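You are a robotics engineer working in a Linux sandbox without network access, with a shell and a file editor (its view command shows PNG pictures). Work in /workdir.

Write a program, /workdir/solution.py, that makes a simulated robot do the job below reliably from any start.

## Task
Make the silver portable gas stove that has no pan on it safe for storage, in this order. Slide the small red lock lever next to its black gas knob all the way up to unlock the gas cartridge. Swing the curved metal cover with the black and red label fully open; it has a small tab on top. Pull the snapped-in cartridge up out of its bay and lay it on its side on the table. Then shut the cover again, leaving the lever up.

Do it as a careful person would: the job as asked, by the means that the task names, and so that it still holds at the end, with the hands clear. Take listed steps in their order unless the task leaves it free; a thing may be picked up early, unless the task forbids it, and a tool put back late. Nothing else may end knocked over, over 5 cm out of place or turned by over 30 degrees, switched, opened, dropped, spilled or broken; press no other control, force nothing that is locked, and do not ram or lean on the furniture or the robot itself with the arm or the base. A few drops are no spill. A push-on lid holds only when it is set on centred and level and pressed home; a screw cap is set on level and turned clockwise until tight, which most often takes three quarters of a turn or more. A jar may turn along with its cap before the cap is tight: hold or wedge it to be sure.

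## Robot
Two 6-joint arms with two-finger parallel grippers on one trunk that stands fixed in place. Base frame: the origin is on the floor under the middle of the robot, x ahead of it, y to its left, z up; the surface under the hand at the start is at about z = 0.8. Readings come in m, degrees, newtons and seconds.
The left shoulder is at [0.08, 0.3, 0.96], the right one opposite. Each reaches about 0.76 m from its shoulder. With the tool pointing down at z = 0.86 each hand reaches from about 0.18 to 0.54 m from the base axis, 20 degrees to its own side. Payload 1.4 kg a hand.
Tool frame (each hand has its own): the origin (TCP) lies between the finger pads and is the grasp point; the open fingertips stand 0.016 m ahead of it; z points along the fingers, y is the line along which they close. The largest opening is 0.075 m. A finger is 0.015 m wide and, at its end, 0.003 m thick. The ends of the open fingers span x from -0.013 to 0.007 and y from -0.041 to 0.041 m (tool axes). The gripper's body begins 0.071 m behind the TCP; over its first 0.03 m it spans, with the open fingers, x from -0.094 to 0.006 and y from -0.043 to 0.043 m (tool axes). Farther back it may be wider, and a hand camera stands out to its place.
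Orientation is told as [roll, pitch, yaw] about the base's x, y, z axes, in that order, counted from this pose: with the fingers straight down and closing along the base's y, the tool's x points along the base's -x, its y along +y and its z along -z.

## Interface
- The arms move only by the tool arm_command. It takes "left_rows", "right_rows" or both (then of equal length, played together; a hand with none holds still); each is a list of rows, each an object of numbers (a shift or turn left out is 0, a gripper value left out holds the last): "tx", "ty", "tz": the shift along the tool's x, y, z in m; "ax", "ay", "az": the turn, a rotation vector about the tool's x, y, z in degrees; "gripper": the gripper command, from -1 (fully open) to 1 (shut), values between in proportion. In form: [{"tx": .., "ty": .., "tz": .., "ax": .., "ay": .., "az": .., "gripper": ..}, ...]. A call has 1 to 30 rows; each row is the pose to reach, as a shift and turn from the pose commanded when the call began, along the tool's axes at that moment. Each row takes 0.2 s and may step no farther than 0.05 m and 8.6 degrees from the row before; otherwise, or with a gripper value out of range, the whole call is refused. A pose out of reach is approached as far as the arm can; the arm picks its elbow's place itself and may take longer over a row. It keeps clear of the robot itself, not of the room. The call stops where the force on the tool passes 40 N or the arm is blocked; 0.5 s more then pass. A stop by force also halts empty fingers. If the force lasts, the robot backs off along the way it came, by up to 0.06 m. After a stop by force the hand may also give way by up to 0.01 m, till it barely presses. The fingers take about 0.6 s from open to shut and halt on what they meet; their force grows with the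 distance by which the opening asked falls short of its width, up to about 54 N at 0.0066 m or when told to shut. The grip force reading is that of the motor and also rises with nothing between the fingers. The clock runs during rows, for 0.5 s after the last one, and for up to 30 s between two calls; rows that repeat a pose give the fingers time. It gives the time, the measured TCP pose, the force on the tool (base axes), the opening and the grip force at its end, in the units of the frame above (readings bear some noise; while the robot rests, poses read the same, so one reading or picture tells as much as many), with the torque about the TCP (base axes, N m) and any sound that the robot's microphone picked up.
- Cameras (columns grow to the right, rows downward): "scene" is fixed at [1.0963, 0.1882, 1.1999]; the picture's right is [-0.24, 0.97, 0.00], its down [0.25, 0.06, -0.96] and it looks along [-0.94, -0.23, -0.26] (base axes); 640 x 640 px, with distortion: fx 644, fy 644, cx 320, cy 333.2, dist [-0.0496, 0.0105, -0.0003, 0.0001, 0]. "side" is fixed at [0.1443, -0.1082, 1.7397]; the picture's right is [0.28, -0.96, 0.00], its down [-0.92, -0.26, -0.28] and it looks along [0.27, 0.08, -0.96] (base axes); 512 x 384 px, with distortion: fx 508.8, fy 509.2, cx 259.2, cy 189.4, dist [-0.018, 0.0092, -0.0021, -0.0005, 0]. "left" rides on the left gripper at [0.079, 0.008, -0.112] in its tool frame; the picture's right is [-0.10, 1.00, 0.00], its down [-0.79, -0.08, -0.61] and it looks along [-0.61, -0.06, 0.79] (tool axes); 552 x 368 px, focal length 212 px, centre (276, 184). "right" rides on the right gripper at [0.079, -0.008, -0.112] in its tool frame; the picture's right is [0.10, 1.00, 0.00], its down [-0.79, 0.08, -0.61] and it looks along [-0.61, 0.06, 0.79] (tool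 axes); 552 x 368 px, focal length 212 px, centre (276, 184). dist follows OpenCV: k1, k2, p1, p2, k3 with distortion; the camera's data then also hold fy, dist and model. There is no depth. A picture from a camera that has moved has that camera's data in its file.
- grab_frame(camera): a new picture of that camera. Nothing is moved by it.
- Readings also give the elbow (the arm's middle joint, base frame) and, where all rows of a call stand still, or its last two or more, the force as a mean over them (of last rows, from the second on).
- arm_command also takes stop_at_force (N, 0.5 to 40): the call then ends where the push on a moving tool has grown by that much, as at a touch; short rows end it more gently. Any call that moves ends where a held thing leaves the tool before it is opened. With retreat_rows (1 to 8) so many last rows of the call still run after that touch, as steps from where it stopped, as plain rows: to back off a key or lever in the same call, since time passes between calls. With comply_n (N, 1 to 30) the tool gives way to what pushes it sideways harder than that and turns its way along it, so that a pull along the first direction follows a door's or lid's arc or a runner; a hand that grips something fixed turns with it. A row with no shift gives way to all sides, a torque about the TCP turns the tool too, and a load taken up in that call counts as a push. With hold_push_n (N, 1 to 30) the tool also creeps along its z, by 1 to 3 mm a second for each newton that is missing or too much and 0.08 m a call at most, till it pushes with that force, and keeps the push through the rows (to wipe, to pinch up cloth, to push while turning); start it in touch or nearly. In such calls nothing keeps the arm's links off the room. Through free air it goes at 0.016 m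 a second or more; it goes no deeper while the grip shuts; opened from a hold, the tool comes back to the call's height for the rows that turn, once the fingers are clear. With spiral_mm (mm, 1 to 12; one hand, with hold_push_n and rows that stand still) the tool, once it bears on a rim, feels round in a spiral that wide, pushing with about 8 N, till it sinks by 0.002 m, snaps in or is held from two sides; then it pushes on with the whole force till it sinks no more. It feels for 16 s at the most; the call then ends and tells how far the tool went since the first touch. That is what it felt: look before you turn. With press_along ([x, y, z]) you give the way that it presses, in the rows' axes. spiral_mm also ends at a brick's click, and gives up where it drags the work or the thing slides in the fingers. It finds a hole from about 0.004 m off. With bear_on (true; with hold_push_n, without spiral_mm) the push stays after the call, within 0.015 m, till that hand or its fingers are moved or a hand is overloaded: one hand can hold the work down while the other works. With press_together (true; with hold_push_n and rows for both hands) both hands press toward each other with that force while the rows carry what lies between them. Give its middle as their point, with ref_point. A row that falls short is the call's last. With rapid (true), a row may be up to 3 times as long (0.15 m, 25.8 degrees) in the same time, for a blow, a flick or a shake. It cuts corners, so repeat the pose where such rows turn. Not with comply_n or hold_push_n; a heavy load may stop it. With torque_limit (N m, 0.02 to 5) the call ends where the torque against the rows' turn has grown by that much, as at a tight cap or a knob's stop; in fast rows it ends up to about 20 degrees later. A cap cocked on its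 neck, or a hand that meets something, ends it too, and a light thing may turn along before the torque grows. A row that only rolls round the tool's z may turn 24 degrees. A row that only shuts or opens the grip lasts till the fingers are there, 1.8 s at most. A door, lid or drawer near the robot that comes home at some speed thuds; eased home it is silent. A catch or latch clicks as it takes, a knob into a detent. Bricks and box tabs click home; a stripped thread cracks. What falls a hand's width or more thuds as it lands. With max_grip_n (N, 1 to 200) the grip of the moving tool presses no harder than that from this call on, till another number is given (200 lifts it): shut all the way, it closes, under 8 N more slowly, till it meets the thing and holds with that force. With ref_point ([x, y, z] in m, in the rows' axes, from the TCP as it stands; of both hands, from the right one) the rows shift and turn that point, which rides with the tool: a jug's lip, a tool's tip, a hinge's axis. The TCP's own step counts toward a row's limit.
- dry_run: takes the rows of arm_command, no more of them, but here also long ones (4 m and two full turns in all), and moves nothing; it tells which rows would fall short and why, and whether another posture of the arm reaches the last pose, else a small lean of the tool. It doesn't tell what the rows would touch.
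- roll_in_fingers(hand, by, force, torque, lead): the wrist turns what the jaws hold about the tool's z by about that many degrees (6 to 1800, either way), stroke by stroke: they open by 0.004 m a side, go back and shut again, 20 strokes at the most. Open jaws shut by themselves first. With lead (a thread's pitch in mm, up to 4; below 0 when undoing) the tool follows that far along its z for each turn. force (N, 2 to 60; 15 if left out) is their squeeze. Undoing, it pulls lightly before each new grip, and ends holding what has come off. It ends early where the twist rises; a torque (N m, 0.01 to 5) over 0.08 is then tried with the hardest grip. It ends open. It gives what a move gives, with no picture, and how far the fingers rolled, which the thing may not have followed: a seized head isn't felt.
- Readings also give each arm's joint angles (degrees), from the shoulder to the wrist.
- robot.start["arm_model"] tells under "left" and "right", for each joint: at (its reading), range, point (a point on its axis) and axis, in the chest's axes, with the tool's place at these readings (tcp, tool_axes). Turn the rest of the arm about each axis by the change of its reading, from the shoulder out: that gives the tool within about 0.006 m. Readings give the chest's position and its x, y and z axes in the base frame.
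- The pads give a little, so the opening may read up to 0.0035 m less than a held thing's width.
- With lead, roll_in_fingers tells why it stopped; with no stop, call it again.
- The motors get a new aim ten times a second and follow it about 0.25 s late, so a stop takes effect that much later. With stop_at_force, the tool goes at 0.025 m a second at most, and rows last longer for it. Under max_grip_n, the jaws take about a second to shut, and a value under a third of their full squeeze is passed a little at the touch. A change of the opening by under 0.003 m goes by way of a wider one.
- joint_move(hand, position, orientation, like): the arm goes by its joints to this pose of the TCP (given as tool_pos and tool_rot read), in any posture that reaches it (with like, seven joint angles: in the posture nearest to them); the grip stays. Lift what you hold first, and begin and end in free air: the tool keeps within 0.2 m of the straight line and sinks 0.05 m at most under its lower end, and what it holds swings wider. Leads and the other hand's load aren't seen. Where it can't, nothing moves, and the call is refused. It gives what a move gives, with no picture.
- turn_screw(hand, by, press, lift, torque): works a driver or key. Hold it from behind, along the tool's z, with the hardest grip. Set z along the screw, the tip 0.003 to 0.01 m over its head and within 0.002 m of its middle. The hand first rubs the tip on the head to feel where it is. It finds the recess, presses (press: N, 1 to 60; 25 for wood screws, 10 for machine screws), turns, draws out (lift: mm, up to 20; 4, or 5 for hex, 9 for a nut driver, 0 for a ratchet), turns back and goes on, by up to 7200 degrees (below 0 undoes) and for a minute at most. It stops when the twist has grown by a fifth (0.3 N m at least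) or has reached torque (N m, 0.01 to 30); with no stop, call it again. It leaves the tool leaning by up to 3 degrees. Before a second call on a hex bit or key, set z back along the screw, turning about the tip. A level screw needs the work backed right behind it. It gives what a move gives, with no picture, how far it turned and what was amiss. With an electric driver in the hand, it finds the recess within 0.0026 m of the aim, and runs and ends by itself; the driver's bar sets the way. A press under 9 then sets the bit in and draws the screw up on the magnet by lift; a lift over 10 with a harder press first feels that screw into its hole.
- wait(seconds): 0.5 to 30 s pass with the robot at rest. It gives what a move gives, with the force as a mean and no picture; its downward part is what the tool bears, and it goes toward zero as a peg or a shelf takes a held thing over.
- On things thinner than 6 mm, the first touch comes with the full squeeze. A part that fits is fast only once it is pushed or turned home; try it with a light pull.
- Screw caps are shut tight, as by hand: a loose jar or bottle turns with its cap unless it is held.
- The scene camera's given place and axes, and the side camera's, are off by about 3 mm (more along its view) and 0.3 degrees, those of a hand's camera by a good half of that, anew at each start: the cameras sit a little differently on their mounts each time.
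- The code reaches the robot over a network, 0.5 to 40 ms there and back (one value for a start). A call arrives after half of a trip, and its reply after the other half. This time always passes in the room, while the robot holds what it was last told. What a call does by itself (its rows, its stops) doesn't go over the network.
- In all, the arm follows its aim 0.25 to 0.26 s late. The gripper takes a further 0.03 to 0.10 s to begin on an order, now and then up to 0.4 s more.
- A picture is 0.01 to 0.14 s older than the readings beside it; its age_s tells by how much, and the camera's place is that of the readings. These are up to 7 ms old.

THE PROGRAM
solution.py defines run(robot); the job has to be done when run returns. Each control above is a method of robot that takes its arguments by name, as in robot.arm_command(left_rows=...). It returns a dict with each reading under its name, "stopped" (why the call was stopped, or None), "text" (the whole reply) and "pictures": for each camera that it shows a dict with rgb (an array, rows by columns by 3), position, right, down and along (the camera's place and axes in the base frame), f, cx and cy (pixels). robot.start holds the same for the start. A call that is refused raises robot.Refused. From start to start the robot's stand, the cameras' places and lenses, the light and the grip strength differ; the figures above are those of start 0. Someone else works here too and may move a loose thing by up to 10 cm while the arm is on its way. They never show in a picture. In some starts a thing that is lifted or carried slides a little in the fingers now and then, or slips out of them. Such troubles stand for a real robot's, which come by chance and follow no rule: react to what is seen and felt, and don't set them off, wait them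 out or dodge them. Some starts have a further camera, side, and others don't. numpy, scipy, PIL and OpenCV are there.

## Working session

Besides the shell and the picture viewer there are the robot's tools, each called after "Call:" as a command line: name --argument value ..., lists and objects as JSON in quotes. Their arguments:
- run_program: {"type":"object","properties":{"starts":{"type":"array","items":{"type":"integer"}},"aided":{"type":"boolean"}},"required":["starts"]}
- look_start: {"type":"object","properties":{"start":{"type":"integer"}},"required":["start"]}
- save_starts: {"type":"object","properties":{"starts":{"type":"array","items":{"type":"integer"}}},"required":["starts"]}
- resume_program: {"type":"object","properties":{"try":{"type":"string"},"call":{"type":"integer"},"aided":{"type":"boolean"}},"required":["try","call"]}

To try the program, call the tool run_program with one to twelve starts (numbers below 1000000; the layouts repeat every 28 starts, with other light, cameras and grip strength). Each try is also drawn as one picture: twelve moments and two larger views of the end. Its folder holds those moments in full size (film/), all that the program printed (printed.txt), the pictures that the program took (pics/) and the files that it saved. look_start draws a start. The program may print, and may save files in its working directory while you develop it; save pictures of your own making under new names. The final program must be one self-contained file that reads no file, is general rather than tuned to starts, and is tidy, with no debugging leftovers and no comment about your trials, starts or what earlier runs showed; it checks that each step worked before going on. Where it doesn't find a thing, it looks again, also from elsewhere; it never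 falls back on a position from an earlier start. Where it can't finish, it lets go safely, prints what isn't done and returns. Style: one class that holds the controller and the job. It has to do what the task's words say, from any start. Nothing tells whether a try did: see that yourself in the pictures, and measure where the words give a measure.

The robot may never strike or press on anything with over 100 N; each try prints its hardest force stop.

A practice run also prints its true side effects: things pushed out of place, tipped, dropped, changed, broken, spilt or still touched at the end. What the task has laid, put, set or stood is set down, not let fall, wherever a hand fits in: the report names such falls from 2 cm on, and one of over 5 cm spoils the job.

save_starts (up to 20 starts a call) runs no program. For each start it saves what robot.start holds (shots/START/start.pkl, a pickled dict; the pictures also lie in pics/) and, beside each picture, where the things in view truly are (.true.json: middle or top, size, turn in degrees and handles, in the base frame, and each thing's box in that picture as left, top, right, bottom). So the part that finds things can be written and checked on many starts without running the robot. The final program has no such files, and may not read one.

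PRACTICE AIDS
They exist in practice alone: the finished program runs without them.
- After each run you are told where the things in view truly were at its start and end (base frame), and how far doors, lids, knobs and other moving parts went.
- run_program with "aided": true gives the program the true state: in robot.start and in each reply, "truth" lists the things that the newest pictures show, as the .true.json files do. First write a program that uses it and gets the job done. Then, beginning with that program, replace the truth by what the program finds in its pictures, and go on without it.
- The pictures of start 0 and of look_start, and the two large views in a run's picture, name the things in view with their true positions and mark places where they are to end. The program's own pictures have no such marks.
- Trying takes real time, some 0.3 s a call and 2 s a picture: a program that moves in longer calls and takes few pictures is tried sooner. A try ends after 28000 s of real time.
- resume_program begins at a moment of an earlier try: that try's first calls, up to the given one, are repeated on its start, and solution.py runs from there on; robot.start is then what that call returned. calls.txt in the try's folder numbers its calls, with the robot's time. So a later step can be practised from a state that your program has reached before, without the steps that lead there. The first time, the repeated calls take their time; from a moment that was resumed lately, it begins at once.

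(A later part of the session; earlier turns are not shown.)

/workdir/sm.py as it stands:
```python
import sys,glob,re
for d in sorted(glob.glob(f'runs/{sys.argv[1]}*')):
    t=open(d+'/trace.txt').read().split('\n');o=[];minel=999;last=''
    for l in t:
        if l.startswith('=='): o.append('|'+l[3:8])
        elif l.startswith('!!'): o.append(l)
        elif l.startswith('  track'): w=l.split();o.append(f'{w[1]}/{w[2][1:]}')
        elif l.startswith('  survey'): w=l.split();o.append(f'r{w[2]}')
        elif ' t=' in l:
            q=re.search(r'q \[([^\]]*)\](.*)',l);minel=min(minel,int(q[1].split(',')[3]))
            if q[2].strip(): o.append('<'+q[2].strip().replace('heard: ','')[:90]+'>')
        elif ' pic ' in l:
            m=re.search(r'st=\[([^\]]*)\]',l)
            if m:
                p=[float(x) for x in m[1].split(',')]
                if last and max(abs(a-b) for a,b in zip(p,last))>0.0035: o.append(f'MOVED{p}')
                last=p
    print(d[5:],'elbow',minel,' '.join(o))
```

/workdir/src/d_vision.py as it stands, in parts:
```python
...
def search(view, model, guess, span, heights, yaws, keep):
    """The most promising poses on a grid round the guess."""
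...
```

Call:
run_program --starts '[19,20,21,22,29,32,33,37]' --aided true

```text
start 19: the program ran to its end; ended at 109 s after 89 calls; force stops 0; side effects: none; picture: runs/025_start19/film.png
truly, at the start (base frame, m): spare gas stove lock lever middle [0.376, -0.017, 0.832], slid to 0.026 (shut 0.0, open 0.026); spare gas stove cartridge lid middle [0.506, -0.06, 0.873], turned to -0.0 degrees (shut 0.0, open 105.0); spare gas stove middle [0.5, 0.052, 0.849], turned -90.0 degrees; spare gas stove gas knob middle [0.377, -0.054, 0.847], turned to -0.0 degrees (shut 0.0, open -150.0); gas cartridge middle [0.51, -0.049, 0.852], turned -90.0 degrees; steel bowl middle [0.64, -0.595, 0.83], turned 90.0 degrees; tea towel middle [0.75, 0.518, 0.803], its own corners [[0.934, 0.435, 0.801], [0.932, 0.439, 0.803], [0.926, 0.437, 0.804], [0.921, 0.436, 0.806]], 27% lying open
truly, at the end (base frame, m): spare gas stove lock lever middle [0.377, -0.017, 0.858], slid to 0.0001 (shut 0.0, open 0.026); spare gas stove cartridge lid middle [0.507, -0.06, 0.873], turned to -0.0 degrees (shut 0.0, open 105.0); spare gas stove middle [0.501, 0.052, 0.849], turned -90.0 degrees; spare gas stove gas knob middle [0.377, -0.054, 0.847], turned to -0.0 degrees (shut 0.0, open -150.0); gas cartridge middle [0.479, -0.27, 0.832], turned -90.0 degrees; tea towel middle [0.75, 0.518, 0.803], its own corners [[0.934, 0.435, 0.801], [0.932, 0.439, 0.803], [0.926, 0.437, 0.804], [0.921, 0.436, 0.806]], 27% lying open
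truly, parts that move: spare gas stove lock lever slides from 0 (shut) to 26 (open) mm: 26 at the start, -0 to 26 on the way, 0.1 at the end; spare gas stove cartridge lid turns from 0 (shut) to 105 (open) degrees: -0 at the start, -0 to 105 on the way, -0 at the end; spare gas stove gas knob turns from 0 (shut) to -150 (open) degrees: -0 at the start, -0 to -0 on the way, -0 at the end
Done: lever up, cartridge on the table, cover shut.

start 20: the program ran to its end; ended at 111 s after 93 calls; force stops 0; side effects: none; picture: runs/025_start20/film.png
truly, at the start (base frame, m): spare gas stove lock lever middle [0.426, -0.017, 0.832], slid to 0.026 (shut 0.0, open 0.026); spare gas stove cartridge lid middle [0.556, -0.06, 0.873], turned to -0.0 degrees (shut 0.0, open 105.0); spare gas stove middle [0.55, 0.052, 0.849], turned -90.0 degrees; spare gas stove gas knob middle [0.427, -0.054, 0.847], turned to -0.0 degrees (shut 0.0, open -150.0); gas cartridge middle [0.56, -0.049, 0.852], turned -90.0 degrees; steel bowl middle [0.69, -0.595, 0.83], turned 90.0 degrees
truly, at the end (base frame, m): spare gas stove lock lever middle [0.425, -0.016, 0.858], slid to 0.0003 (shut 0.0, open 0.026); spare gas stove cartridge lid middle [0.555, -0.06, 0.873], turned to -0.0 degrees (shut 0.0, open 105.0); spare gas stove middle [0.55, 0.052, 0.849], turned -90.0 degrees; spare gas stove gas knob middle [0.426, -0.053, 0.847], turned to -0.0 degrees (shut 0.0, open -150.0); gas cartridge middle [0.54, -0.272, 0.833], turned -90.0 degrees
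truly, parts that move: spare gas stove lock lever slides from 0 (shut) to 26 (open) mm: 26 at the start, -0 to 26 on the way, 0.3 at the end; spare gas stove cartridge lid turns from 0 (shut) to 105 (open) degrees: -0 at the start, -0 to 105 on the way, -0 at the end; spare gas stove gas knob turns from 0 (shut) to -150 (open) degrees: -0 at the start, -0 to -0 on the way, -0 at the end
Done: lever up, cartridge on the table, cover shut.

start 21: the program ran to its end; ended at 110 s after 89 calls; force stops 0; side effects: none; picture: runs/025_start21/film.png
truly, at the start (base frame, m): spare gas stove lock lever middle [0.426, -0.017, 0.832], slid to 0.026 (shut 0.0, open 0.026); spare gas stove cartridge lid middle [0.556, -0.06, 0.873], turned to -0.0 degrees (shut 0.0, open 105.0); spare gas stove middle [0.55, 0.052, 0.849], turned -90.0 degrees; spare gas stove gas knob middle [0.427, -0.054, 0.847], turned to -0.0 degrees (shut 0.0, open -150.0); gas cartridge middle [0.56, -0.049, 0.852], turned -90.0 degrees; steel bowl middle [0.69, -0.595, 0.83], turned 90.0 degrees
truly, at the end (base frame, m): spare gas stove lock lever middle [0.427, -0.017, 0.858], slid to 0.0001 (shut 0.0, open 0.026); spare gas stove cartridge lid middle [0.557, -0.06, 0.873], turned to -0.0 degrees (shut 0.0, open 105.0); spare gas stove middle [0.551, 0.052, 0.849], turned -90.0 degrees; spare gas stove gas knob middle [0.428, -0.054, 0.847], turned to -0.0 degrees (shut 0.0, open -150.0); gas cartridge middle [0.536, -0.273, 0.832], turned -90.0 degrees
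truly, parts that move: spare gas stove lock lever slides from 0 (shut) to 26 (open) mm: 26 at the start, -0 to 26 on the way, 0.1 at the end; spare gas stove cartridge lid turns from 0 (shut) to 105 (open) degrees: -0 at the start, -0 to 105 on the way, -0 at the end; spare gas stove gas knob turns from 0 (shut) to -150 (open) degrees: -0 at the start, -0 to -0 on the way, -0 at the end
Done: lever up, cartridge on the table, cover shut.

start 22: the program ran to its end; ended at 111 s after 92 calls; force stops 0; side effects: none; picture: runs/025_start22/film.png
truly, at the start (base frame, m): spare gas stove lock lever middle [0.426, -0.017, 0.832], slid to 0.026 (shut 0.0, open 0.026); spare gas stove cartridge lid middle [0.556, -0.06, 0.873], turned to -0.0 degrees (shut 0.0, open 105.0); spare gas stove middle [0.55, 0.052, 0.849], turned -90.0 degrees; spare gas stove gas knob middle [0.427, -0.054, 0.847], turned to -0.0 degrees (shut 0.0, open -150.0); gas cartridge middle [0.56, -0.049, 0.852], turned -90.0 degrees; steel bowl middle [0.69, -0.595, 0.83], turned 90.0 degrees
truly, at the end (base frame, m): spare gas stove lock lever middle [0.426, -0.016, 0.858], slid to 0.0002 (shut 0.0, open 0.026); spare gas stove cartridge lid middle [0.556, -0.06, 0.873], turned to -0.0 degrees (shut 0.0, open 105.0); spare gas stove middle [0.55, 0.053, 0.849], turned -90.0 degrees; spare gas stove gas knob middle [0.427, -0.053, 0.847], turned to -0.0 degrees (shut 0.0, open -150.0); gas cartridge middle [0.542, -0.265, 0.833], turned -89.0 degrees
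truly, parts that move: spare gas stove lock lever slides from 0 (shut) to 26 (open) mm: 26 at the start, -0 to 26 on the way, 0.2 at the end; spare gas stove cartridge lid turns from 0 (shut) to 105 (open) degrees: -0 at the start, -0 to 105 on the way, -0 at the end; spare gas stove gas knob turns from 0 (shut) to -150 (open) degrees: -0 at the start, -0 to -0 on the way, -0 at the end
Done: lever up, cartridge on the table, cover shut.

start 29: the program ran to its end; ended at 114 s after 92 calls; force stops 0; side effects: none; picture: runs/025_start29/film.png
truly, at the start (base frame, m): spare gas stove lock lever middle [0.476, -0.017, 0.832], slid to 0.026 (shut 0.0, open 0.026); spare gas stove cartridge lid middle [0.606, -0.06, 0.873], turned to -0.0 degrees (shut 0.0, open 105.0); spare gas stove middle [0.6, 0.052, 0.849], turned -90.0 degrees; spare gas stove gas knob middle [0.477, -0.054, 0.847], turned to -0.0 degrees (shut 0.0, open -150.0); gas cartridge middle [0.61, -0.049, 0.852], turned -90.0 degrees
truly, at the end (base frame, m): spare gas stove lock lever middle [0.474, -0.014, 0.858], slid to 0.0001 (shut 0.0, open 0.026); spare gas stove cartridge lid middle [0.604, -0.059, 0.873], turned to -0.0 degrees (shut 0.0, open 105.0); spare gas stove middle [0.599, 0.053, 0.849], turned -91.0 degrees; spare gas stove gas knob middle [0.475, -0.051, 0.847], turned to -0.0 degrees (shut 0.0, open -150.0); gas cartridge middle [0.598, -0.27, 0.833], turned -89.0 degrees
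truly, parts that move: spare gas stove lock lever slides from 0 (shut) to 26 (open) mm: 26 at the start, -0 to 26 on the way, 0.1 at the end; spare gas stove cartridge lid turns from 0 (shut) to 105 (open) degrees: -0 at the start, -0 to 105 on the way, -0 at the end; spare gas stove gas knob turns from 0 (shut) to -150 (open) degrees: -0 at the start, -0 to -0 on the way, -0 at the end
Done: lever up, cartridge on the table, cover shut.

start 32: the program ran to its end; ended at 106 s after 86 calls; force stops 0; side effects: none; picture: runs/025_start32/film.png
truly, at the start (base frame, m): spare gas stove lock lever middle [0.376, -0.067, 0.832], slid to 0.026 (shut 0.0, open 0.026); spare gas stove cartridge lid middle [0.506, -0.11, 0.873], turned to -0.0 degrees (shut 0.0, open 105.0); spare gas stove middle [0.5, 0.002, 0.849], turned -90.0 degrees; spare gas stove gas knob middle [0.377, -0.104, 0.847], turned to -0.0 degrees (shut 0.0, open -150.0); gas cartridge middle [0.51, -0.099, 0.852], turned -90.0 degrees; tea towel middle [0.75, 0.468, 0.803], its own corners [[0.934, 0.385, 0.801], [0.932, 0.389, 0.803], [0.926, 0.387, 0.804], [0.921, 0.386, 0.806]], 27% lying open; steel bowl middle [0.64, -0.645, 0.83], turned 90.0 degrees
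truly, at the end (base frame, m): spare gas stove lock lever middle [0.377, -0.067, 0.858], slid to 0.0001 (shut 0.0, open 0.026); spare gas stove cartridge lid middle [0.507, -0.11, 0.873], turned to -0.0 degrees (shut 0.0, open 105.0); spare gas stove middle [0.501, 0.002, 0.849], turned -90.0 degrees; spare gas stove gas knob middle [0.377, -0.104, 0.847], turned to -0.0 degrees (shut 0.0, open -150.0); gas cartridge middle [0.487, -0.322, 0.833], turned -90.0 degrees; tea towel middle [0.75, 0.468, 0.803], its own corners [[0.934, 0.385, 0.801], [0.932, 0.389, 0.803], [0.926, 0.387, 0.804], [0.921, 0.386, 0.806]], 27% lying open
truly, parts that move: spare gas stove lock lever slides from 0 (shut) to 26 (open) mm: 26 at the start, -0 to 26 on the way, 0.1 at the end; spare gas stove cartridge lid turns from 0 (shut) to 105 (open) degrees: -0 at the start, -0 to 105 on the way, -0 at the end; spare gas stove gas knob turns from 0 (shut) to -150 (open) degrees: -0 at the start, -0 to -0 on the way, -0 at the end
Done: lever up, cartridge on the table, cover shut.

start 33: the program ran to its end; ended at 108 s after 91 calls; force stops 0; side effects: none; picture: runs/025_start33/film.png
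truly, at the start (base frame, m): spare gas stove lock lever middle [0.476, -0.017, 0.832], slid to 0.026 (shut 0.0, open 0.026); spare gas stove cartridge lid middle [0.606, -0.06, 0.873], turned to -0.0 degrees (shut 0.0, open 105.0); spare gas stove middle [0.6, 0.052, 0.849], turned -90.0 degrees; spare gas stove gas knob middle [0.477, -0.054, 0.847], turned to -0.0 degrees (shut 0.0, open -150.0); gas cartridge middle [0.61, -0.049, 0.852], turned -90.0 degrees
truly, at the end (base frame, m): spare gas stove lock lever middle [0.474, -0.015, 0.858], slid to 0.0003 (shut 0.0, open 0.026); spare gas stove cartridge lid middle [0.603, -0.06, 0.873], turned to -0.0 degrees (shut 0.0, open 105.0); spare gas stove middle [0.599, 0.053, 0.849], turned -91.0 degrees; spare gas stove gas knob middle [0.474, -0.052, 0.847], turned to -0.0 degrees (shut 0.0, open -150.0); gas cartridge middle [0.596, -0.271, 0.833], turned -90.0 degrees
truly, parts that move: spare gas stove lock lever slides from 0 (shut) to 26 (open) mm: 26 at the start, -0 to 26 on the way, 0.3 at the end; spare gas stove cartridge lid turns from 0 (shut) to 105 (open) degrees: -0 at the start, -0 to 105 on the way, -0 at the end; spare gas stove gas knob turns from 0 (shut) to -150 (open) degrees: -0 at the start, -0 to -0 on the way, -0 at the end
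Done: lever up, cartridge on the table, cover shut.

start 37: the program ran to its end; ended at 111 s after 91 calls; force stops 0; side effects: none; picture: runs/025_start37/film.png
truly, at the start (base frame, m): spare gas stove lock lever middle [0.476, -0.017, 0.832], slid to 0.026 (shut 0.0, open 0.026); spare gas stove cartridge lid middle [0.606, -0.06, 0.873], turned to -0.0 degrees (shut 0.0, open 105.0); spare gas stove middle [0.6, 0.052, 0.849], turned -90.0 degrees; spare gas stove gas knob middle [0.477, -0.054, 0.847], turned to -0.0 degrees (shut 0.0, open -150.0); gas cartridge middle [0.61, -0.049, 0.852], turned -90.0 degrees
truly, at the end (base frame, m): spare gas stove lock lever middle [0.475, -0.015, 0.858], slid to 0.0003 (shut 0.0, open 0.026); spare gas stove cartridge lid middle [0.604, -0.059, 0.873], turned to -0.0 degrees (shut 0.0, open 105.0); spare gas stove middle [0.599, 0.053, 0.849], turned -91.0 degrees; spare gas stove gas knob middle [0.475, -0.052, 0.847], turned to -0.0 degrees (shut 0.0, open -150.0); gas cartridge middle [0.594, -0.273, 0.832], turned -90.0 degrees
truly, parts that move: spare gas stove lock lever slides from 0 (shut) to 26 (open) mm: 26 at the start, -0 to 26 on the way, 0.3 at the end; spare gas stove cartridge lid turns from 0 (shut) to 105 (open) degrees: -0 at the start, -0 to 105 on the way, -0 at the end; spare gas stove gas knob turns from 0 (shut) to -150 (open) degrees: -0 at the start, -0 to -0 on the way, -0 at the end
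Done: lever up, cartridge on the table, cover shut.
```

```bash
cd /workdir && python3 sm.py 025
```

```text
025_start19 elbow 57 228/.87 228/.87 r1.0 |raise 147/.94 100/.95 76/.94 <click> 218/.93 220/.94 r26.0 |open_ 335/.88 138/.82 217/.91 218/.92 r26.0 |move_ 67/.99 65/.0 |pull_ <pop> |set_d 216/.9 216/.9 r26.0 |shut_ 313/.88 <thud> 221/.91 220/.91 r25.5
025_start20 elbow 45 222/.93 221/.92 r0.0 |raise 106/.94 98/.94 104/.97 <click> 222/.94 222/.94 r26.0 |open_ 222/.76 106/.68 218/.9 218/.9 r26.0 |move_ 68/.99 67/.0 |pull_ <pop> |set_d 215/.92 215/.92 r25.5 |shut_ 305/.83 <thud> 219/.9 219/.9 r25.5
025_start21 elbow 20 226/.9 226/.9 r1.5 |raise 169/.92 91/.94 82/.96 <click> 219/.89 220/.89 r25.5 |open_ 273/.86 120/.74 231/.88 231/.88 r25.5 |move_ 68/.0 66/.0 |pull_ <pop> |set_d 235/.9 235/.9 r25.5 |shut_ 291/.81 <thud> 215/.9 215/.9 r26.0
025_start22 elbow 22 229/.92 229/.92 r0.5 |raise 145/.96 100/.96 97/.96 <click> 219/.9 221/.91 r26.0 |open_ 282/.85 112/.72 219/.89 219/.89 r26.0 |move_ 67/.97 67/.0 |pull_ <pop> |set_d 217/.91 215/.9 r26.0 |shut_ 293/.81 <thud> 214/.89 213/.89 r26.0
025_start29 elbow 41 205/.91 205/.91 r0.0 |raise 111/.92 99/.97 96/.93 <click> 205/.85 204/.84 r26.0 |open_ 196/.78 88/.67 212/.82 213/.83 r26.0 |move_ 64/.97 59/.95 |pull_ <pop> |set_d 212/.85 212/.85 r26.0 |shut_ 304/.84 <thud> 224/.85 222/.85 r26.0
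025_start32 elbow 60 210/.85 211/.85 r1.0 |raise 131/.97 103/.95 101/.98 <click> 218/.93 218/.93 r25.5 |open_ 351/.84 134/.77 216/.91 216/.91 r26.0 |move_ 67/.99 66/.0 |pull_ <pop> |set_d 219/.93 219/.93 r26.0 |shut_ 306/.84 <thud> 220/.91 219/.9 r25.5
025_start33 elbow 48 216/.96 219/.97 r0.0 |raise 125/.94 100/.95 99/.97 <click> 218/.92 218/.92 r25.5 |open_ 164/.67 85/.6 218/.89 217/.89 r25.5 |move_ 63/.97 56/.93 |pull_ <pop> |set_d 219/.89 219/.89 r25.5 |shut_ 311/.86 <thud> 225/.89 225/.89 r25.5
025_start37 elbow 18 218/.95 218/.94 r0.0 |raise 160/.96 102/.96 101/.98 <click> 237/.9 237/.9 r25.5 |open_ 188/.75 86/.67 239/.91 238/.91 r25.5 |move_ 63/.97 59/.95 |pull_ <pop> |set_d <right hand out of reach, approached as far as the arm can: row 1 (row 1: the arm can't tak> 239/.91 239/.91 r24.5 |shut_ 314/.87 <thud> 239/.91 239/.91 r25.5
```

```bash
cd /workdir; python3 - <<'E'
import re,glob
for d in sorted(glob.glob('runs/025*')):
    step=''
    for l in open(d+'/trace.txt'):
        if l.startswith('=='): step=l[3:].strip()
        q=re.search(r'q \[([^\]]*)\]',l)
        if q and (int(q[1].split(',')[3])<46 or 'out of reach' in l): print(d[9:],step,l.strip()[:330])
E
sed 's/ F \[[^]]*\]//' runs/025_start37/trace.txt | awk '/== pull/,/== shut/' | cut -c1-130
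```

```text
start20 pull_up #61 t=69.9 n=2 [ 12.2 -98.6  77.3] F [-11.5, -2.4, -5.5] w 0.0654 q [21, 58, 0, 45, 51, 78, 28] heard: pop
start21 move_cartridge #50 t=59.9 n=6 [  10.5 -122.7   90.8] F [-13.7, -3.7, -1.1] w 0.0745 q [18, 58, 0, 44, 56, 75, 26]
start21 move_cartridge #52 t=60.7 n=1 [  11.2 -119.4   86.8] F [-0.5, -0.5, 1.2] w 0.0745 q [18, 61, 0, 38, 58, 75, 26]
start21 move_cartridge #53 t=61.5 n=1 [  10.4 -116.8   86.7] F [-3.9, -0.9, 0.3] w 0.0745 q [18, 61, 0, 38, 58, 75, 27]
start21 move_cartridge #54 t=62.6 n=3 [  11.8 -108.9   69.6] F [-5.7, -2.4, 1.4] w 0.0745 q [19, 62, 0, 40, 56, 76, 28]
start21 move_cartridge #55 t=63.8 n=3 [  12.6 -103.1   56.6] F [7.0, 2.2, 2.1] w 0.0745 q [20, 61, 0, 45, 51, 76, 28]
start21 pull_up #57 t=66.6 n=4 [   3.7 -104.1   41. ] F [-5.9, -3.0, -5.7] w 0.0654 q [20, 70, 0, 30, 63, 75, 28]
start21 pull_up #58 t=67.9 n=2 [   0.9 -105.9   53.4] F [6.6, 3.0, -4.9] w 0.0654 q [20, 73, 0, 20, 71, 76, 28] heard: pop
start21 pull_up #61 t=72.0 n=4 [  11.2 -125.9  167.3] F [-11.5, -3.7, -8.0] w 0.0654 q [19, 49, 0, 43, 56, 82, 30]
start21 pull_up #63 t=75.1 n=4 [  -5.9 -327.5  125. ] F [1.6, 0.8, -1.2] w 0.0654 q [3, 53, 0, 38, 75, 92, 4]
start21 shut_cover #87 t=107.6 n=5 [ -8.1 -79.2 143.4] F [0.9, 0.3, -1.5] w 0.0 q [28, 51, 0, 45, 57, 94, 31]
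start22 pull_up #57 t=67.2 n=2 [  12.7 -100.4   59.6] F [-17.1, -7.2, -9.2] w 0.0656 q [21, 61, 0, 43, 53, 77, 28]
start22 pull_up #58 t=68.1 n=2 [  13.6 -100.7   65.6] F [-1.9, -1.4, -7.9] w 0.0655 q [21, 64, 0, 36, 58, 78, 27]
start22 pull_up #59 t=69.0 n=2 [ 14.5 -99.3  87.9] F [6.0, 2.4, -2.4] w 0.0655 q [21, 69, 0, 22, 68, 78, 28] heard: pop
start29 pull_up #60 t=70.9 n=2 [  1.4 -96.9  85.1] F [-5.4, -0.9, -5.5] w 0.0653 q [21, 60, 0, 41, 45, 83, 30] heard: pop
start37 pull_up #57 t=67.2 n=4 [  -1.1 -100.    55.6] F [-14.8, -6.1, -6.5] w 0.0654 q [20, 62, 0, 45, 41, 79, 30]
start37 pull_up #58 t=68.1 n=2 [ -1.6 -99.4  57.6] F [-8.9, -4.6, -7.4] w 0.0654 q [20, 64, 0, 41, 45, 79, 30]
start37 pull_up #59 t=69.1 n=2 [ -1.5 -98.9  63.1] F [8.4, 2.4, -5.2] w 0.0654 q [20, 68, 0, 30, 52, 79, 29]
start37 pull_up #60 t=70.0 n=2 [  -0.2 -100.7   74.3] F [2.2, 0.3, -4.5] w 0.0653 q [20, 73, 0, 18, 61, 80, 30] heard: pop
start37 pull_up #65 t=76.8 n=4 [  -9.7 -327.4  120.3] F [-10.2, 0.7, -5.0] w 0.0656 q [2, 52, 0, 45, 60, 91, 3]
start37 set_down #74 t=85.9 n=1 [ -13.1 -328.1   36.4] F [0.1, -0.6, 0.0] w 0.075 q [2, 51, 0, 66, 39, 91, 3] right hand out of reach, approached as far as the arm can: row 1 (row 1: the arm can't take that pose from this posture; short by 0.0 m and 3.0 degrees)
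start37 set_down #75 t=88.2 n=9 [ -15.5 -329.4  142.4] F [-5.4, 0.3, -1.7] w 0.075 q [2, 50, 0, 42, 63, 91, 3]
start37 set_down #76 t=90.8 n=10 [-140.6 -138.4  222.9] F [-6.5, -4.4, -5.1] w 0.075 q [29, 37, 0, 44, 78, 100, 27]
start37 shut_cover #89 t=109.3 n=5 [ -5.3 -75.6 160.5] F [5.0, 2.8, 2.5] w 0.0 q [27, 58, 0, 30, 55, 97, 31]
start37 shut_cover #90 t=111.3 n=7 [-137.2 -136.2  219.1] F [9.4, 4.8, 5.0] w 0.0749 q [28, 39, 0, 41, 81, 99, 28]
== pull_up
#57 t=67.2 n=4 [  -1.1 -100.    55.6] w 0.0654 q [20, 62, 0, 45, 41, 79, 30]
#58 t=68.1 n=2 [ -1.6 -99.4  57.6] w 0.0654 q [20, 64, 0, 41, 45, 79, 30]
#59 t=69.1 n=2 [ -1.5 -98.9  63.1] w 0.0654 q [20, 68, 0, 30, 52, 79, 29]
#60 t=70.0 n=2 [  -0.2 -100.7   74.3] w 0.0653 q [20, 73, 0, 18, 61, 80, 30] heard: pop
#61 t=71.0 n=2 [   5.9 -103.7   99.6] w 0.0653 q [20, 51, 0, 58, 30, 84, 32]
#62 t=72.1 n=3 [  -5.7 -101.2  110.9] w 0.0655 q [21, 50, 0, 58, 34, 85, 32]
#63 t=73.5 n=4 [   7.9 -124.6  157.1] w 0.0655 q [18, 47, 0, 54, 36, 85, 31]
#64 t=75.3 n=6 [   3.5 -267.3  165.3] w 0.0655 q [6, 42, 0, 57, 44, 84, 12]
#65 t=76.8 n=4 [  -9.7 -327.4  120.3] w 0.0656 q [2, 52, 0, 45, 60, 91, 3]
#66 t=78.0 n=3 [ -11.7 -328.6   56.9] w 0.0656 q [2, 51, 0, 61, 45, 91, 3]
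== set_down
#67 t=78.9 n=2 [ -11.4 -327.8   51.9] w 0.0656 q [2, 51, 0, 62, 43, 91, 3]
#68 t=79.9 n=2 [ -11.1 -328.8   45.5] w 0.0656 q [2, 51, 0, 64, 41, 91, 3]
#69 t=80.8 n=2 [ -10.8 -329.1   41.7] w 0.0656 q [2, 51, 0, 65, 40, 91, 3]
#70 t=81.8 n=2 [ -11.3 -329.    36.7] w 0.0656 q [2, 51, 0, 66, 39, 91, 3]
#71 t=82.7 n=2 [ -10.1 -328.8   34.9] w 0.0656 q [2, 51, 0, 66, 38, 91, 3]
#72 t=83.6 n=2 [ -10.1 -328.7   34.7] w 0.0656 q [2, 50, 0, 67, 38, 91, 3]
#73 t=84.3 n=1 [ -12.4 -328.6   37.1] w 0.0656 q [2, 51, 0, 66, 39, 91, 3]
#74 t=85.9 n=1 [ -13.1 -328.1   36.4] w 0.075 q [2, 51, 0, 66, 39, 91, 3] right hand out of reach, approached as far as the arm ca
#75 t=88.2 n=9 [ -15.5 -329.4  142.4] w 0.075 q [2, 50, 0, 42, 63, 91, 3]
#76 t=90.8 n=10 [-140.6 -138.4  222.9] w 0.075 q [29, 37, 0, 44, 78, 100, 27]
#77 pic 10 right lev=0.0005 lid=105.0 knob=-0.0 st=[0.599, 0.053, 0.849] can=[0.594, -0.273, 0.832]
  track 239 0.91 d [-0.  0.  0.] at [-131.8 -135.1  226.7] rot [ 0.4  3.1 -1.4]
  track 239 0.91 d [ 1.9 -0.5 -2.2] at [-131.8 -135.   226.8] rot [ 0.4  3.1 -1.4]
  survey rise 24.5 cover 105.0 laid True (array([ -15.8, -324.4,   33. ]), [1.0, 0.02, 0.0])
== shut_cover
```

```bash
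cd /workdir && ls && cat build.sh && wc -l src/*.py && cat src/e_job.py
```

```text
ba.out
ba.py
ba2.py
build.sh
dev
drop.sh
errs.pkl
fit1.py
geo.py
kin.py
m.pkl
model.py
mont.py
ov.py
pics
rect.py
runs
shots
show_truth.py
sm.py
solution.py
src
start0
t.py
t_can.py
t_can2.py
t_stove.py
t_stove2.py
tr.sh
view
vlog.py
vz.py
cd /workdir; cat src/a_*.py src/b_*.py src/c_*.py src/d_*.py src/e_*.py > solution.py; [ "$1" = final ] || cat src/z_debug.py >> solution.py; python3 -c "import solution"
   82 src/a_geometry.py
   65 src/b_edges.py
   68 src/c_model.py
  192 src/d_vision.py
  366 src/e_job.py
   49 src/z_debug.py
  822 total
# ---------------------------------------------------------------- the robot and its job

STOVE_LOOKOUTS = (hand((400, -90, 1025), 17), hand((330, -60, 1030), 28, yaw=15), hand((400, -230, 1030), 20),
                  hand((440, -20, 990), 35), hand((300, -150, 1040), 12))
CARTRIDGE_LOOKOUTS = ((-90, -110, 210), (-110, -300, 210), (-150, -470, 210), (-190, -200, 220), (-150, -20, 210))
TRIES = 5


class StoveJob:
    """A step is broken off by LookupError (a thing has moved) or InterruptedError (the robot stopped a move)."""

    def __init__(self, robot):
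        self.robot = robot
        self.state = robot.start
        self.aim = self.tool()
        self.sounds = []
        self.stove = None
        self.rise = 0.0
        self.cover = SHUT
        self.cartridge = None
        self.laid = False

    # ------------------------------------------------------------ moving

    def tool(self):
        R = Rotation.from_euler("xyz", self.state["right_tool_rot"], degrees=True).as_matrix()
        return pose(1000 * np.array(self.state["right_tool_pos"]), R @ FINGERS_DOWN)

    def here(self):
        """The tool's pose in the stove frame."""
        return inv(self.stove) @ self.tool()

    def opening(self):
        return 1000 * self.state["right_grip_width"]

    def holds_cartridge(self):
        return -11 < self.opening() - 2 * CARTRIDGE_RADIUS < 5

    def heard(self, sound):
        return any(sound in text for text in self.sounds)

    def play(self, aims, opening=None, **options):
        """Sends base-frame poses as rows."""
        for first in range(0, len(aims), 30):
            rows = []
            for T in aims[first:first + 30]:
                step = inv(self.aim) @ T
                values = np.r_[step[:3, 3] / 1000, rotvec(step[:3, :3])].tolist()
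                rows.append(dict(zip(("tx", "ty", "tz", "ax", "ay", "az"), values)))
                if opening is not None:
                    rows[-1]["gripper"] = 1 - 2 * opening / WIDE
            self.state = self.robot.arm_command(right_rows=rows, **options)
            self.sounds += [text for text in self.state["text"].splitlines() if text.startswith("heard")]
            self.aim = self.tool() if self.state["stopped"] else T
            if self.state["stopped"]:
                raise InterruptedError(self.state["stopped"])

    def travel(self, *targets, step=25.0, **options):
        """Goes through base-frame poses on straight lines, by `step` mm a row."""
        aims, last = [], self.aim
        for T in targets:
            shift, twist = (T - last)[:3, 3], rotvec(T[:3, :3] @ last[:3, :3].T)
            count = int(max(norm(shift) / step, norm(twist) / min(7, 0.6 * step))) + 1
            aims += [pose(last[:3, 3] + shift * part, turn(twist * part) @ last[:3, :3])
                     for part in np.arange(1, count + 1) / count]
            last = T
        self.play(aims, **options)

    def move(self, *targets, **options):
        """Goes through stove-frame poses."""
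        self.travel(*(self.stove @ T for T in targets), **options)

    def shift(self, vector, **options):
        """Shifts the command along the stove's axes."""
        self.travel(pose(self.stove[:3, :3] @ vector) @ self.aim, **options)

    def nudge(self, target, gain=1.0, **options):
        """Goes to a stove-frame pose, allowing for how far the soft arm now trails its command."""
        now, wanted = self.tool(), self.stove @ target
        lead = self.aim[:3, 3] + gain * (wanted - now)[:3, 3] - wanted[:3, 3]
        twist = gain * rotvec(wanted[:3, :3] @ now[:3, :3].T)
        self.travel(pose(wanted[:3, 3] + np.clip(lead, -25, 25), turn(twist) @ self.aim[:3, :3]), **options)

    def settle(self, target, tolerance=1.5, tries=3):
        for _ in range(tries):
            if norm((self.here() - target)[:3, 3]) > tolerance:
                self.nudge(target, 0.8)

    def grip(self, opening, force=200):
        self.play([self.aim], opening=opening, max_grip_n=force)

    def set_down(self):
        """Lowers the load until the arm stays behind its command, then takes the push off again."""
        free, pressed = (self.tool() - self.aim)[2, 3], 0
        for _ in range(24):
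            if pressed > 19 or not self.holds_cartridge():
                break
            self.shift(-8 * Z, step=5)
            pressed = (self.tool() - self.aim)[2, 3] - free
        self.shift(max(pressed - 4, 0) * Z)

    def let_go(self):
        """Loosens the grip, draws the hand back along its fingers and lifts it clear."""
        self.grip(min(self.opening() + 12, WIDE))
        back = self.aim @ pose(-35 * Z)
        self.travel(back, pose(60 * Z) @ back, step=12)

    def reaches(self, target):
        """Whether the arm gets to a stove-frame pose with a bent elbow and no joint at its stop."""
        arm = self.robot.start["arm_model"]["right"]
        joints = [k for k, axis in enumerate(arm["axis"]) if any(axis)]
        at, limits, axes = (np.array(arm[name])[joints] for name in ("at", "range", "axis"))
        chest = np.array(self.robot.start["chest position"])
        points = 1000 * (chest + arm["point"])[joints]
        home = pose(1000 * (chest + arm["tcp"]), np.transpose(arm["tool_axes"]))
        low, high = limits[:, 0] + (4, 4, 53, 4, 4, 4), limits[:, 1] - 4

        def miss(angles):
            T = inv(self.stove @ target)
            for point, axis, angle in zip(points, axes, angles - at):
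                T = T @ about(point, angle * axis)
            T = T @ home
            return np.r_[T[:3, 3], 3 * rotvec(T[:3, :3])]

        return least_squares(miss, np.clip(at, low, high), bounds=(low, high), x_scale=100, max_nfev=25).cost < 1

    def least_pitch(self, pose_at, lowest, highest):
        """The pitch nearest to fingers-down at which the arm reaches pose_at(pitch)."""
        return next((pitch for pitch in range(lowest, highest, 2) if self.reaches(pose_at(pitch))), highest)

    def hand_at(self, place, lowest, highest, lean=0):
        return hand(place, self.least_pitch(lambda pitch: hand(place, pitch, lean), lowest, highest), lean)

    # ------------------------------------------------------------ looking

    def view(self):
        return make_view(self.robot.grab_frame(camera="right")["pictures"]["right"], self.tool(), self.opening())

    def refit_stove(self):
        """Fits the stove anew from where the hand is, and gives the view."""
        view = self.view()
        outline = join(BODY, COVER[self.cover], lever_edges(self.rise, apply(inv(self.stove), view.eye)))
        stove, count, share = track(view, outline, self.stove)
        if count < 40 or share < 0.5:
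            raise LookupError("the stove is not where it was")
        self.stove = stove
        return view

    def refit_cartridge(self):
        """Fits the cartridge anew from where the hand is; the stove frame shifts along with it."""
        view, guess = self.view(), self.stove @ self.cartridge
        place, count, share = track(view, cartridge_edges(guess, view.eye), guess)
        if count < 30 or share < 0.7:
            raise LookupError("the cartridge is not where it was")
        self.stove = pose((place - guess)[:3, 3]) @ self.stove
        self.cartridge = unrolled(inv(self.stove) @ place)

    def find_stove(self):
        """Brings the hand over the stove's front, wherever it now stands, and gives the view from there."""
        front, lookouts = (-150, -135, 215), list(STOVE_LOOKOUTS)
        for _ in range(2 * len(STOVE_LOOKOUTS)):
            if self.stove is not None:
                self.move(self.hand_at(front, 15, 45), opening=WIDE)
            elif lookouts:
                self.travel(lookouts.pop(0), opening=WIDE)
            else:
                break
            view = self.view()
            stove, count, share = fit_stove(view)
            self.stove = stove if count > 100 and share > 0.65 else None
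            if self.stove is not None and norm(self.here()[:3, 3] - front) < 70:
                return view
        raise RuntimeError("the stove was not found")

    def survey(self):
        """Reads off the state of the cover and the lever, and where the cartridge is once it should be in sight."""
        view = self.find_stove()
        self.cover, best = None, 0.6
        for angle in (SHUT, OPEN):
            stove = refine(view, join(BODY, COVER[angle]), self.stove, view.tcp, (5, 1.5))
            share = min(support(view, moved(part, stove))[1] for part in (BODY, COVER[angle]))
            if share > best:
                self.cover, best, self.stove = angle, share, stove
        self.rise = lever_rise(view, self.stove)
        self.cartridge = find_cartridge(view, self.stove)
        for place in CARTRIDGE_LOOKOUTS:
            if self.cartridge is None and (self.cover == OPEN or self.laid):
                self.move(self.hand_at(place, 10, 50))
                self.cartridge = find_cartridge(self.view(), self.stove)
        self.laid = self.laid and self.on_table() and self.cartridge[2, 3] < CARTRIDGE_RADIUS + 10
        if self.in_cover():
            self.cover = OPEN

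    def on_table(self):
        return self.cartridge is not None and beside_stove(self.cartridge)

    def in_cover(self):
        """Whether the cartridge lies over the hinge or in the open cover, where it hides the slots."""
        return self.cartridge is not None and self.cartridge[1, 3] < HINGE[1] + 22 and not self.on_table()

    # ------------------------------------------------------------ the steps

    def raise_lever(self):
        """Pinches the lever from the front, one finger over and one under it, and lifts until it clicks."""
        def pinch(offset):
            return hand(LEVER + self.rise * Z + offset, 70, spin=90, yaw=5)

        gate = hand((-175, -70, 130), 45, spin=60)
        self.move(gate, pinch((-45, 0, 35)), opening=20)
        self.refit_stove()
        self.nudge(pinch((-26, 0, 3)), step=15)
        self.rise = lever_rise(self.refit_stove(), self.stove)
        self.settle(pinch((-24, 0, 2)))
        self.nudge(pinch((0, 0, 0)), step=6)
        self.refit_stove()
        self.settle(pinch((0, 0, 0)), 2, 2)
        self.grip(0, force=10)
        if 4 < self.opening() < 16:
            self.sounds, top = [], self.here()[2, 3] + LEVER_TRAVEL - self.rise
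            for _ in range(14):
                if self.heard("click") or self.here()[2, 3] > top + 6:
                    break
                self.shift(5 * Z)
            self.shift(3 * Z)
            self.shift(-10 * Z)
        self.grip(20)
        self.shift((-35, 0, 8), step=10)
        self.move(gate)

    def open_cover(self):
        """Lifts the cover by its tab with one fingertip, then pushes it over from inside."""
        def left_tip(point, lean, pitch):
            return hand(point, pitch, lean) @ pose((0, -WIDE / 2, -FINGERTIP))

        pitch = self.least_pitch(lambda pitch: left_tip((5, -46, 100), -15, pitch), 30, 62)
        self.move(left_tip((-90, -46, 160), -15, pitch), opening=WIDE)
        self.refit_stove()
        if self.cover == SHUT:
            self.nudge(left_tip((0, -44, 112), -15, pitch))
            self.refit_stove()
            beside = left_tip((8, -46, 77), -15, pitch)
            self.nudge(beside, step=10)
            self.settle(beside, 2, 2)
            for angle in range(0, 49, 8):
                self.nudge(left_tip(round_hinge(29 + angle, 100.5), -15 + 0.35 * angle, pitch), step=8)
        self.move(left_tip((8, -70, 140), 0, pitch), step=15)
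        self.move(tips((8, -65, 140), pitch), opening=1)
        arc = (43, 112), (58, 88), (75, 85), (90, 85), (105, 85), (122, 85)
        self.move(*(tips(round_hinge(angle, radius), pitch) for angle, radius in arc), step=10)
        self.move(tips((-10, -175, 160), pitch))

    def move_cartridge(self):
        """Pulls the cartridge out, carries it over the open cover and sets it down; also picks it up after a slip."""
        if self.cartridge is None:
            raise RuntimeError("the cartridge was not found")
        on_table, y = self.on_table(), self.cartridge[1, 3]
        lean = np.interp(y, (-330, -270), (0, 25)) if on_table else np.interp(y, (-170, -120, -104), (-25, 8, 24))
        pitch = self.take_cartridge(lean)
        x, y, z = self.here()[:3, 3]
        if self.holds_cartridge() and self.pull_up():
            if not on_table:
                way = (y, z + 45, lean, 10), (y, z + 68, lean, 10), (min(y, -130), 172, lean, 15), (-270, 172, 10, 25)
                for y, z, lean, step in way:
                    self.nudge(self.hand_at((x + 2, y, z), pitch, pitch + 12, lean), step=step)
                self.move(hand(LAYING_PLACE + 102 * Z, pitch))
            self.move(hand(LAYING_PLACE + 42 * Z, pitch))
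            self.set_down()
            self.laid = self.holds_cartridge()
        self.let_go()

    def take_cartridge(self, lean):
        """Grips the cartridge about its centre of mass, leaning clear of what is beside it; gives the hand's pitch.

        If it has rolled against the bay's wall, a fingertip first rolls it back to the middle.
        """
        def grasp(pitch, height=0, back=0):
            along = 17 - 2 * np.clip(pitch - 24, 0, 15) - back
            return self.cartridge @ hand(along * X + height * radial(-lean), pitch, lean) @ pose((0, -1, -2))

        _, y, z = self.cartridge[:3, 3]
        pitch = self.least_pitch(lambda pitch: pose(15 * Z) @ grasp(pitch), 20, 56)
        self.move(grasp(pitch, 90, 50), opening=WIDE)
        self.refit_cartridge()
        self.nudge(grasp(pitch, 42), step=15)
        self.refit_cartridge()
        self.settle(grasp(pitch, 35), 2, 2)
        if y > BAY_Y + 4 and z < BAY_FLOOR + CARTRIDGE_RADIUS + 10 and not self.on_table():
            self.nudge(grasp(pitch, 19), step=8)
            self.cartridge[1, 3] = BAY_Y
            self.settle(pose(-4 * Y) @ grasp(pitch, 17), 2, 3)
            self.refit_cartridge()
        self.nudge(grasp(pitch, 15), step=8)
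        self.nudge(grasp(pitch), step=6)
        self.settle(grasp(pitch), 3, 1)
        self.grip(0)
        return pitch

    def pull_up(self):
        """Pulls by small steps until the cartridge comes, leading outward as the loaded arm bends inward."""
        self.sounds, slack, low = [], self.aim, self.here()[2, 3]
        for height in (25, 12, 12, 12, 12, 12):
            self.shift(height * np.array([0.22, 0.1, 1]), step=6.5)
            if self.heard("pop") or self.here()[2, 3] > low + 20:
                return True
        self.travel(slack, step=8)
        return False

    def shut_cover(self):
        """Pushes the cover over from outside and presses its tab home."""
        pitch = self.least_pitch(lambda pitch: tips((8, -70, 95), pitch, 12), 25, 60)
        self.move(tips((-100, -190, 170), 25, 10), opening=1)
        self.refit_stove()
        self.move(tips((8, -258, 140), pitch, 20))
        self.nudge(tips((8, -255, 87), pitch, 20), step=12)
        arc = (138, 92, 20), (115, 92, 20), (92, 92, 20), (72, 95, 17), (55, 97, 14), (43, 98, 12), (33, 98, 12)
        for angle, radius, lean in arc:
            self.nudge(tips(round_hinge(angle, radius), pitch, lean), step=8)
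        self.move(tips((0, -75, 140), pitch, 12), step=15)

    # ------------------------------------------------------------ the job

    def steps_left(self):
        """What is still to be done, in its order."""
        needed = {self.raise_lever: self.rise < LEVER_TRAVEL - 5,
                  self.open_cover: self.cover != OPEN and not self.on_table(),
                  self.move_cartridge: not self.laid,
                  self.shut_cover: self.cover != SHUT or not self.on_table()}
        return [step for step in needed if needed[step]]

    def break_off(self):
        """Sets down what the hand holds and gets clear."""
        with suppress(InterruptedError):
            if self.holds_cartridge():
                self.set_down()
        with suppress(InterruptedError):
            self.let_go()

    def work(self):
        """Looks, does the first step that is left, and looks again, until none is left."""
        tries = Counter()
        while max(tries.values(), default=0) <= TRIES:
            try:
                self.survey()
                if not self.steps_left():
                    return
                step = self.steps_left()[0]
                tries[step] += 1
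                if tries[step] <= TRIES:
                    step()
            except (LookupError, InterruptedError) as trouble:
                print(f"Looking again: {trouble}")
                tries["troubles"] += 1
                self.break_off()

    def run(self):
        try:
            self.work()
        except (RuntimeError, self.robot.Refused) as trouble:
            print(f"Giving up: {trouble}")
            self.break_off()
        left = [step.__name__.replace("_", " the ") for step in self.steps_left()]
        print("Not done: " + ", ".join(left) if left else "Done: lever up, cartridge on the table, cover shut.")


def run(robot):
    StoveJob(robot).run()
```

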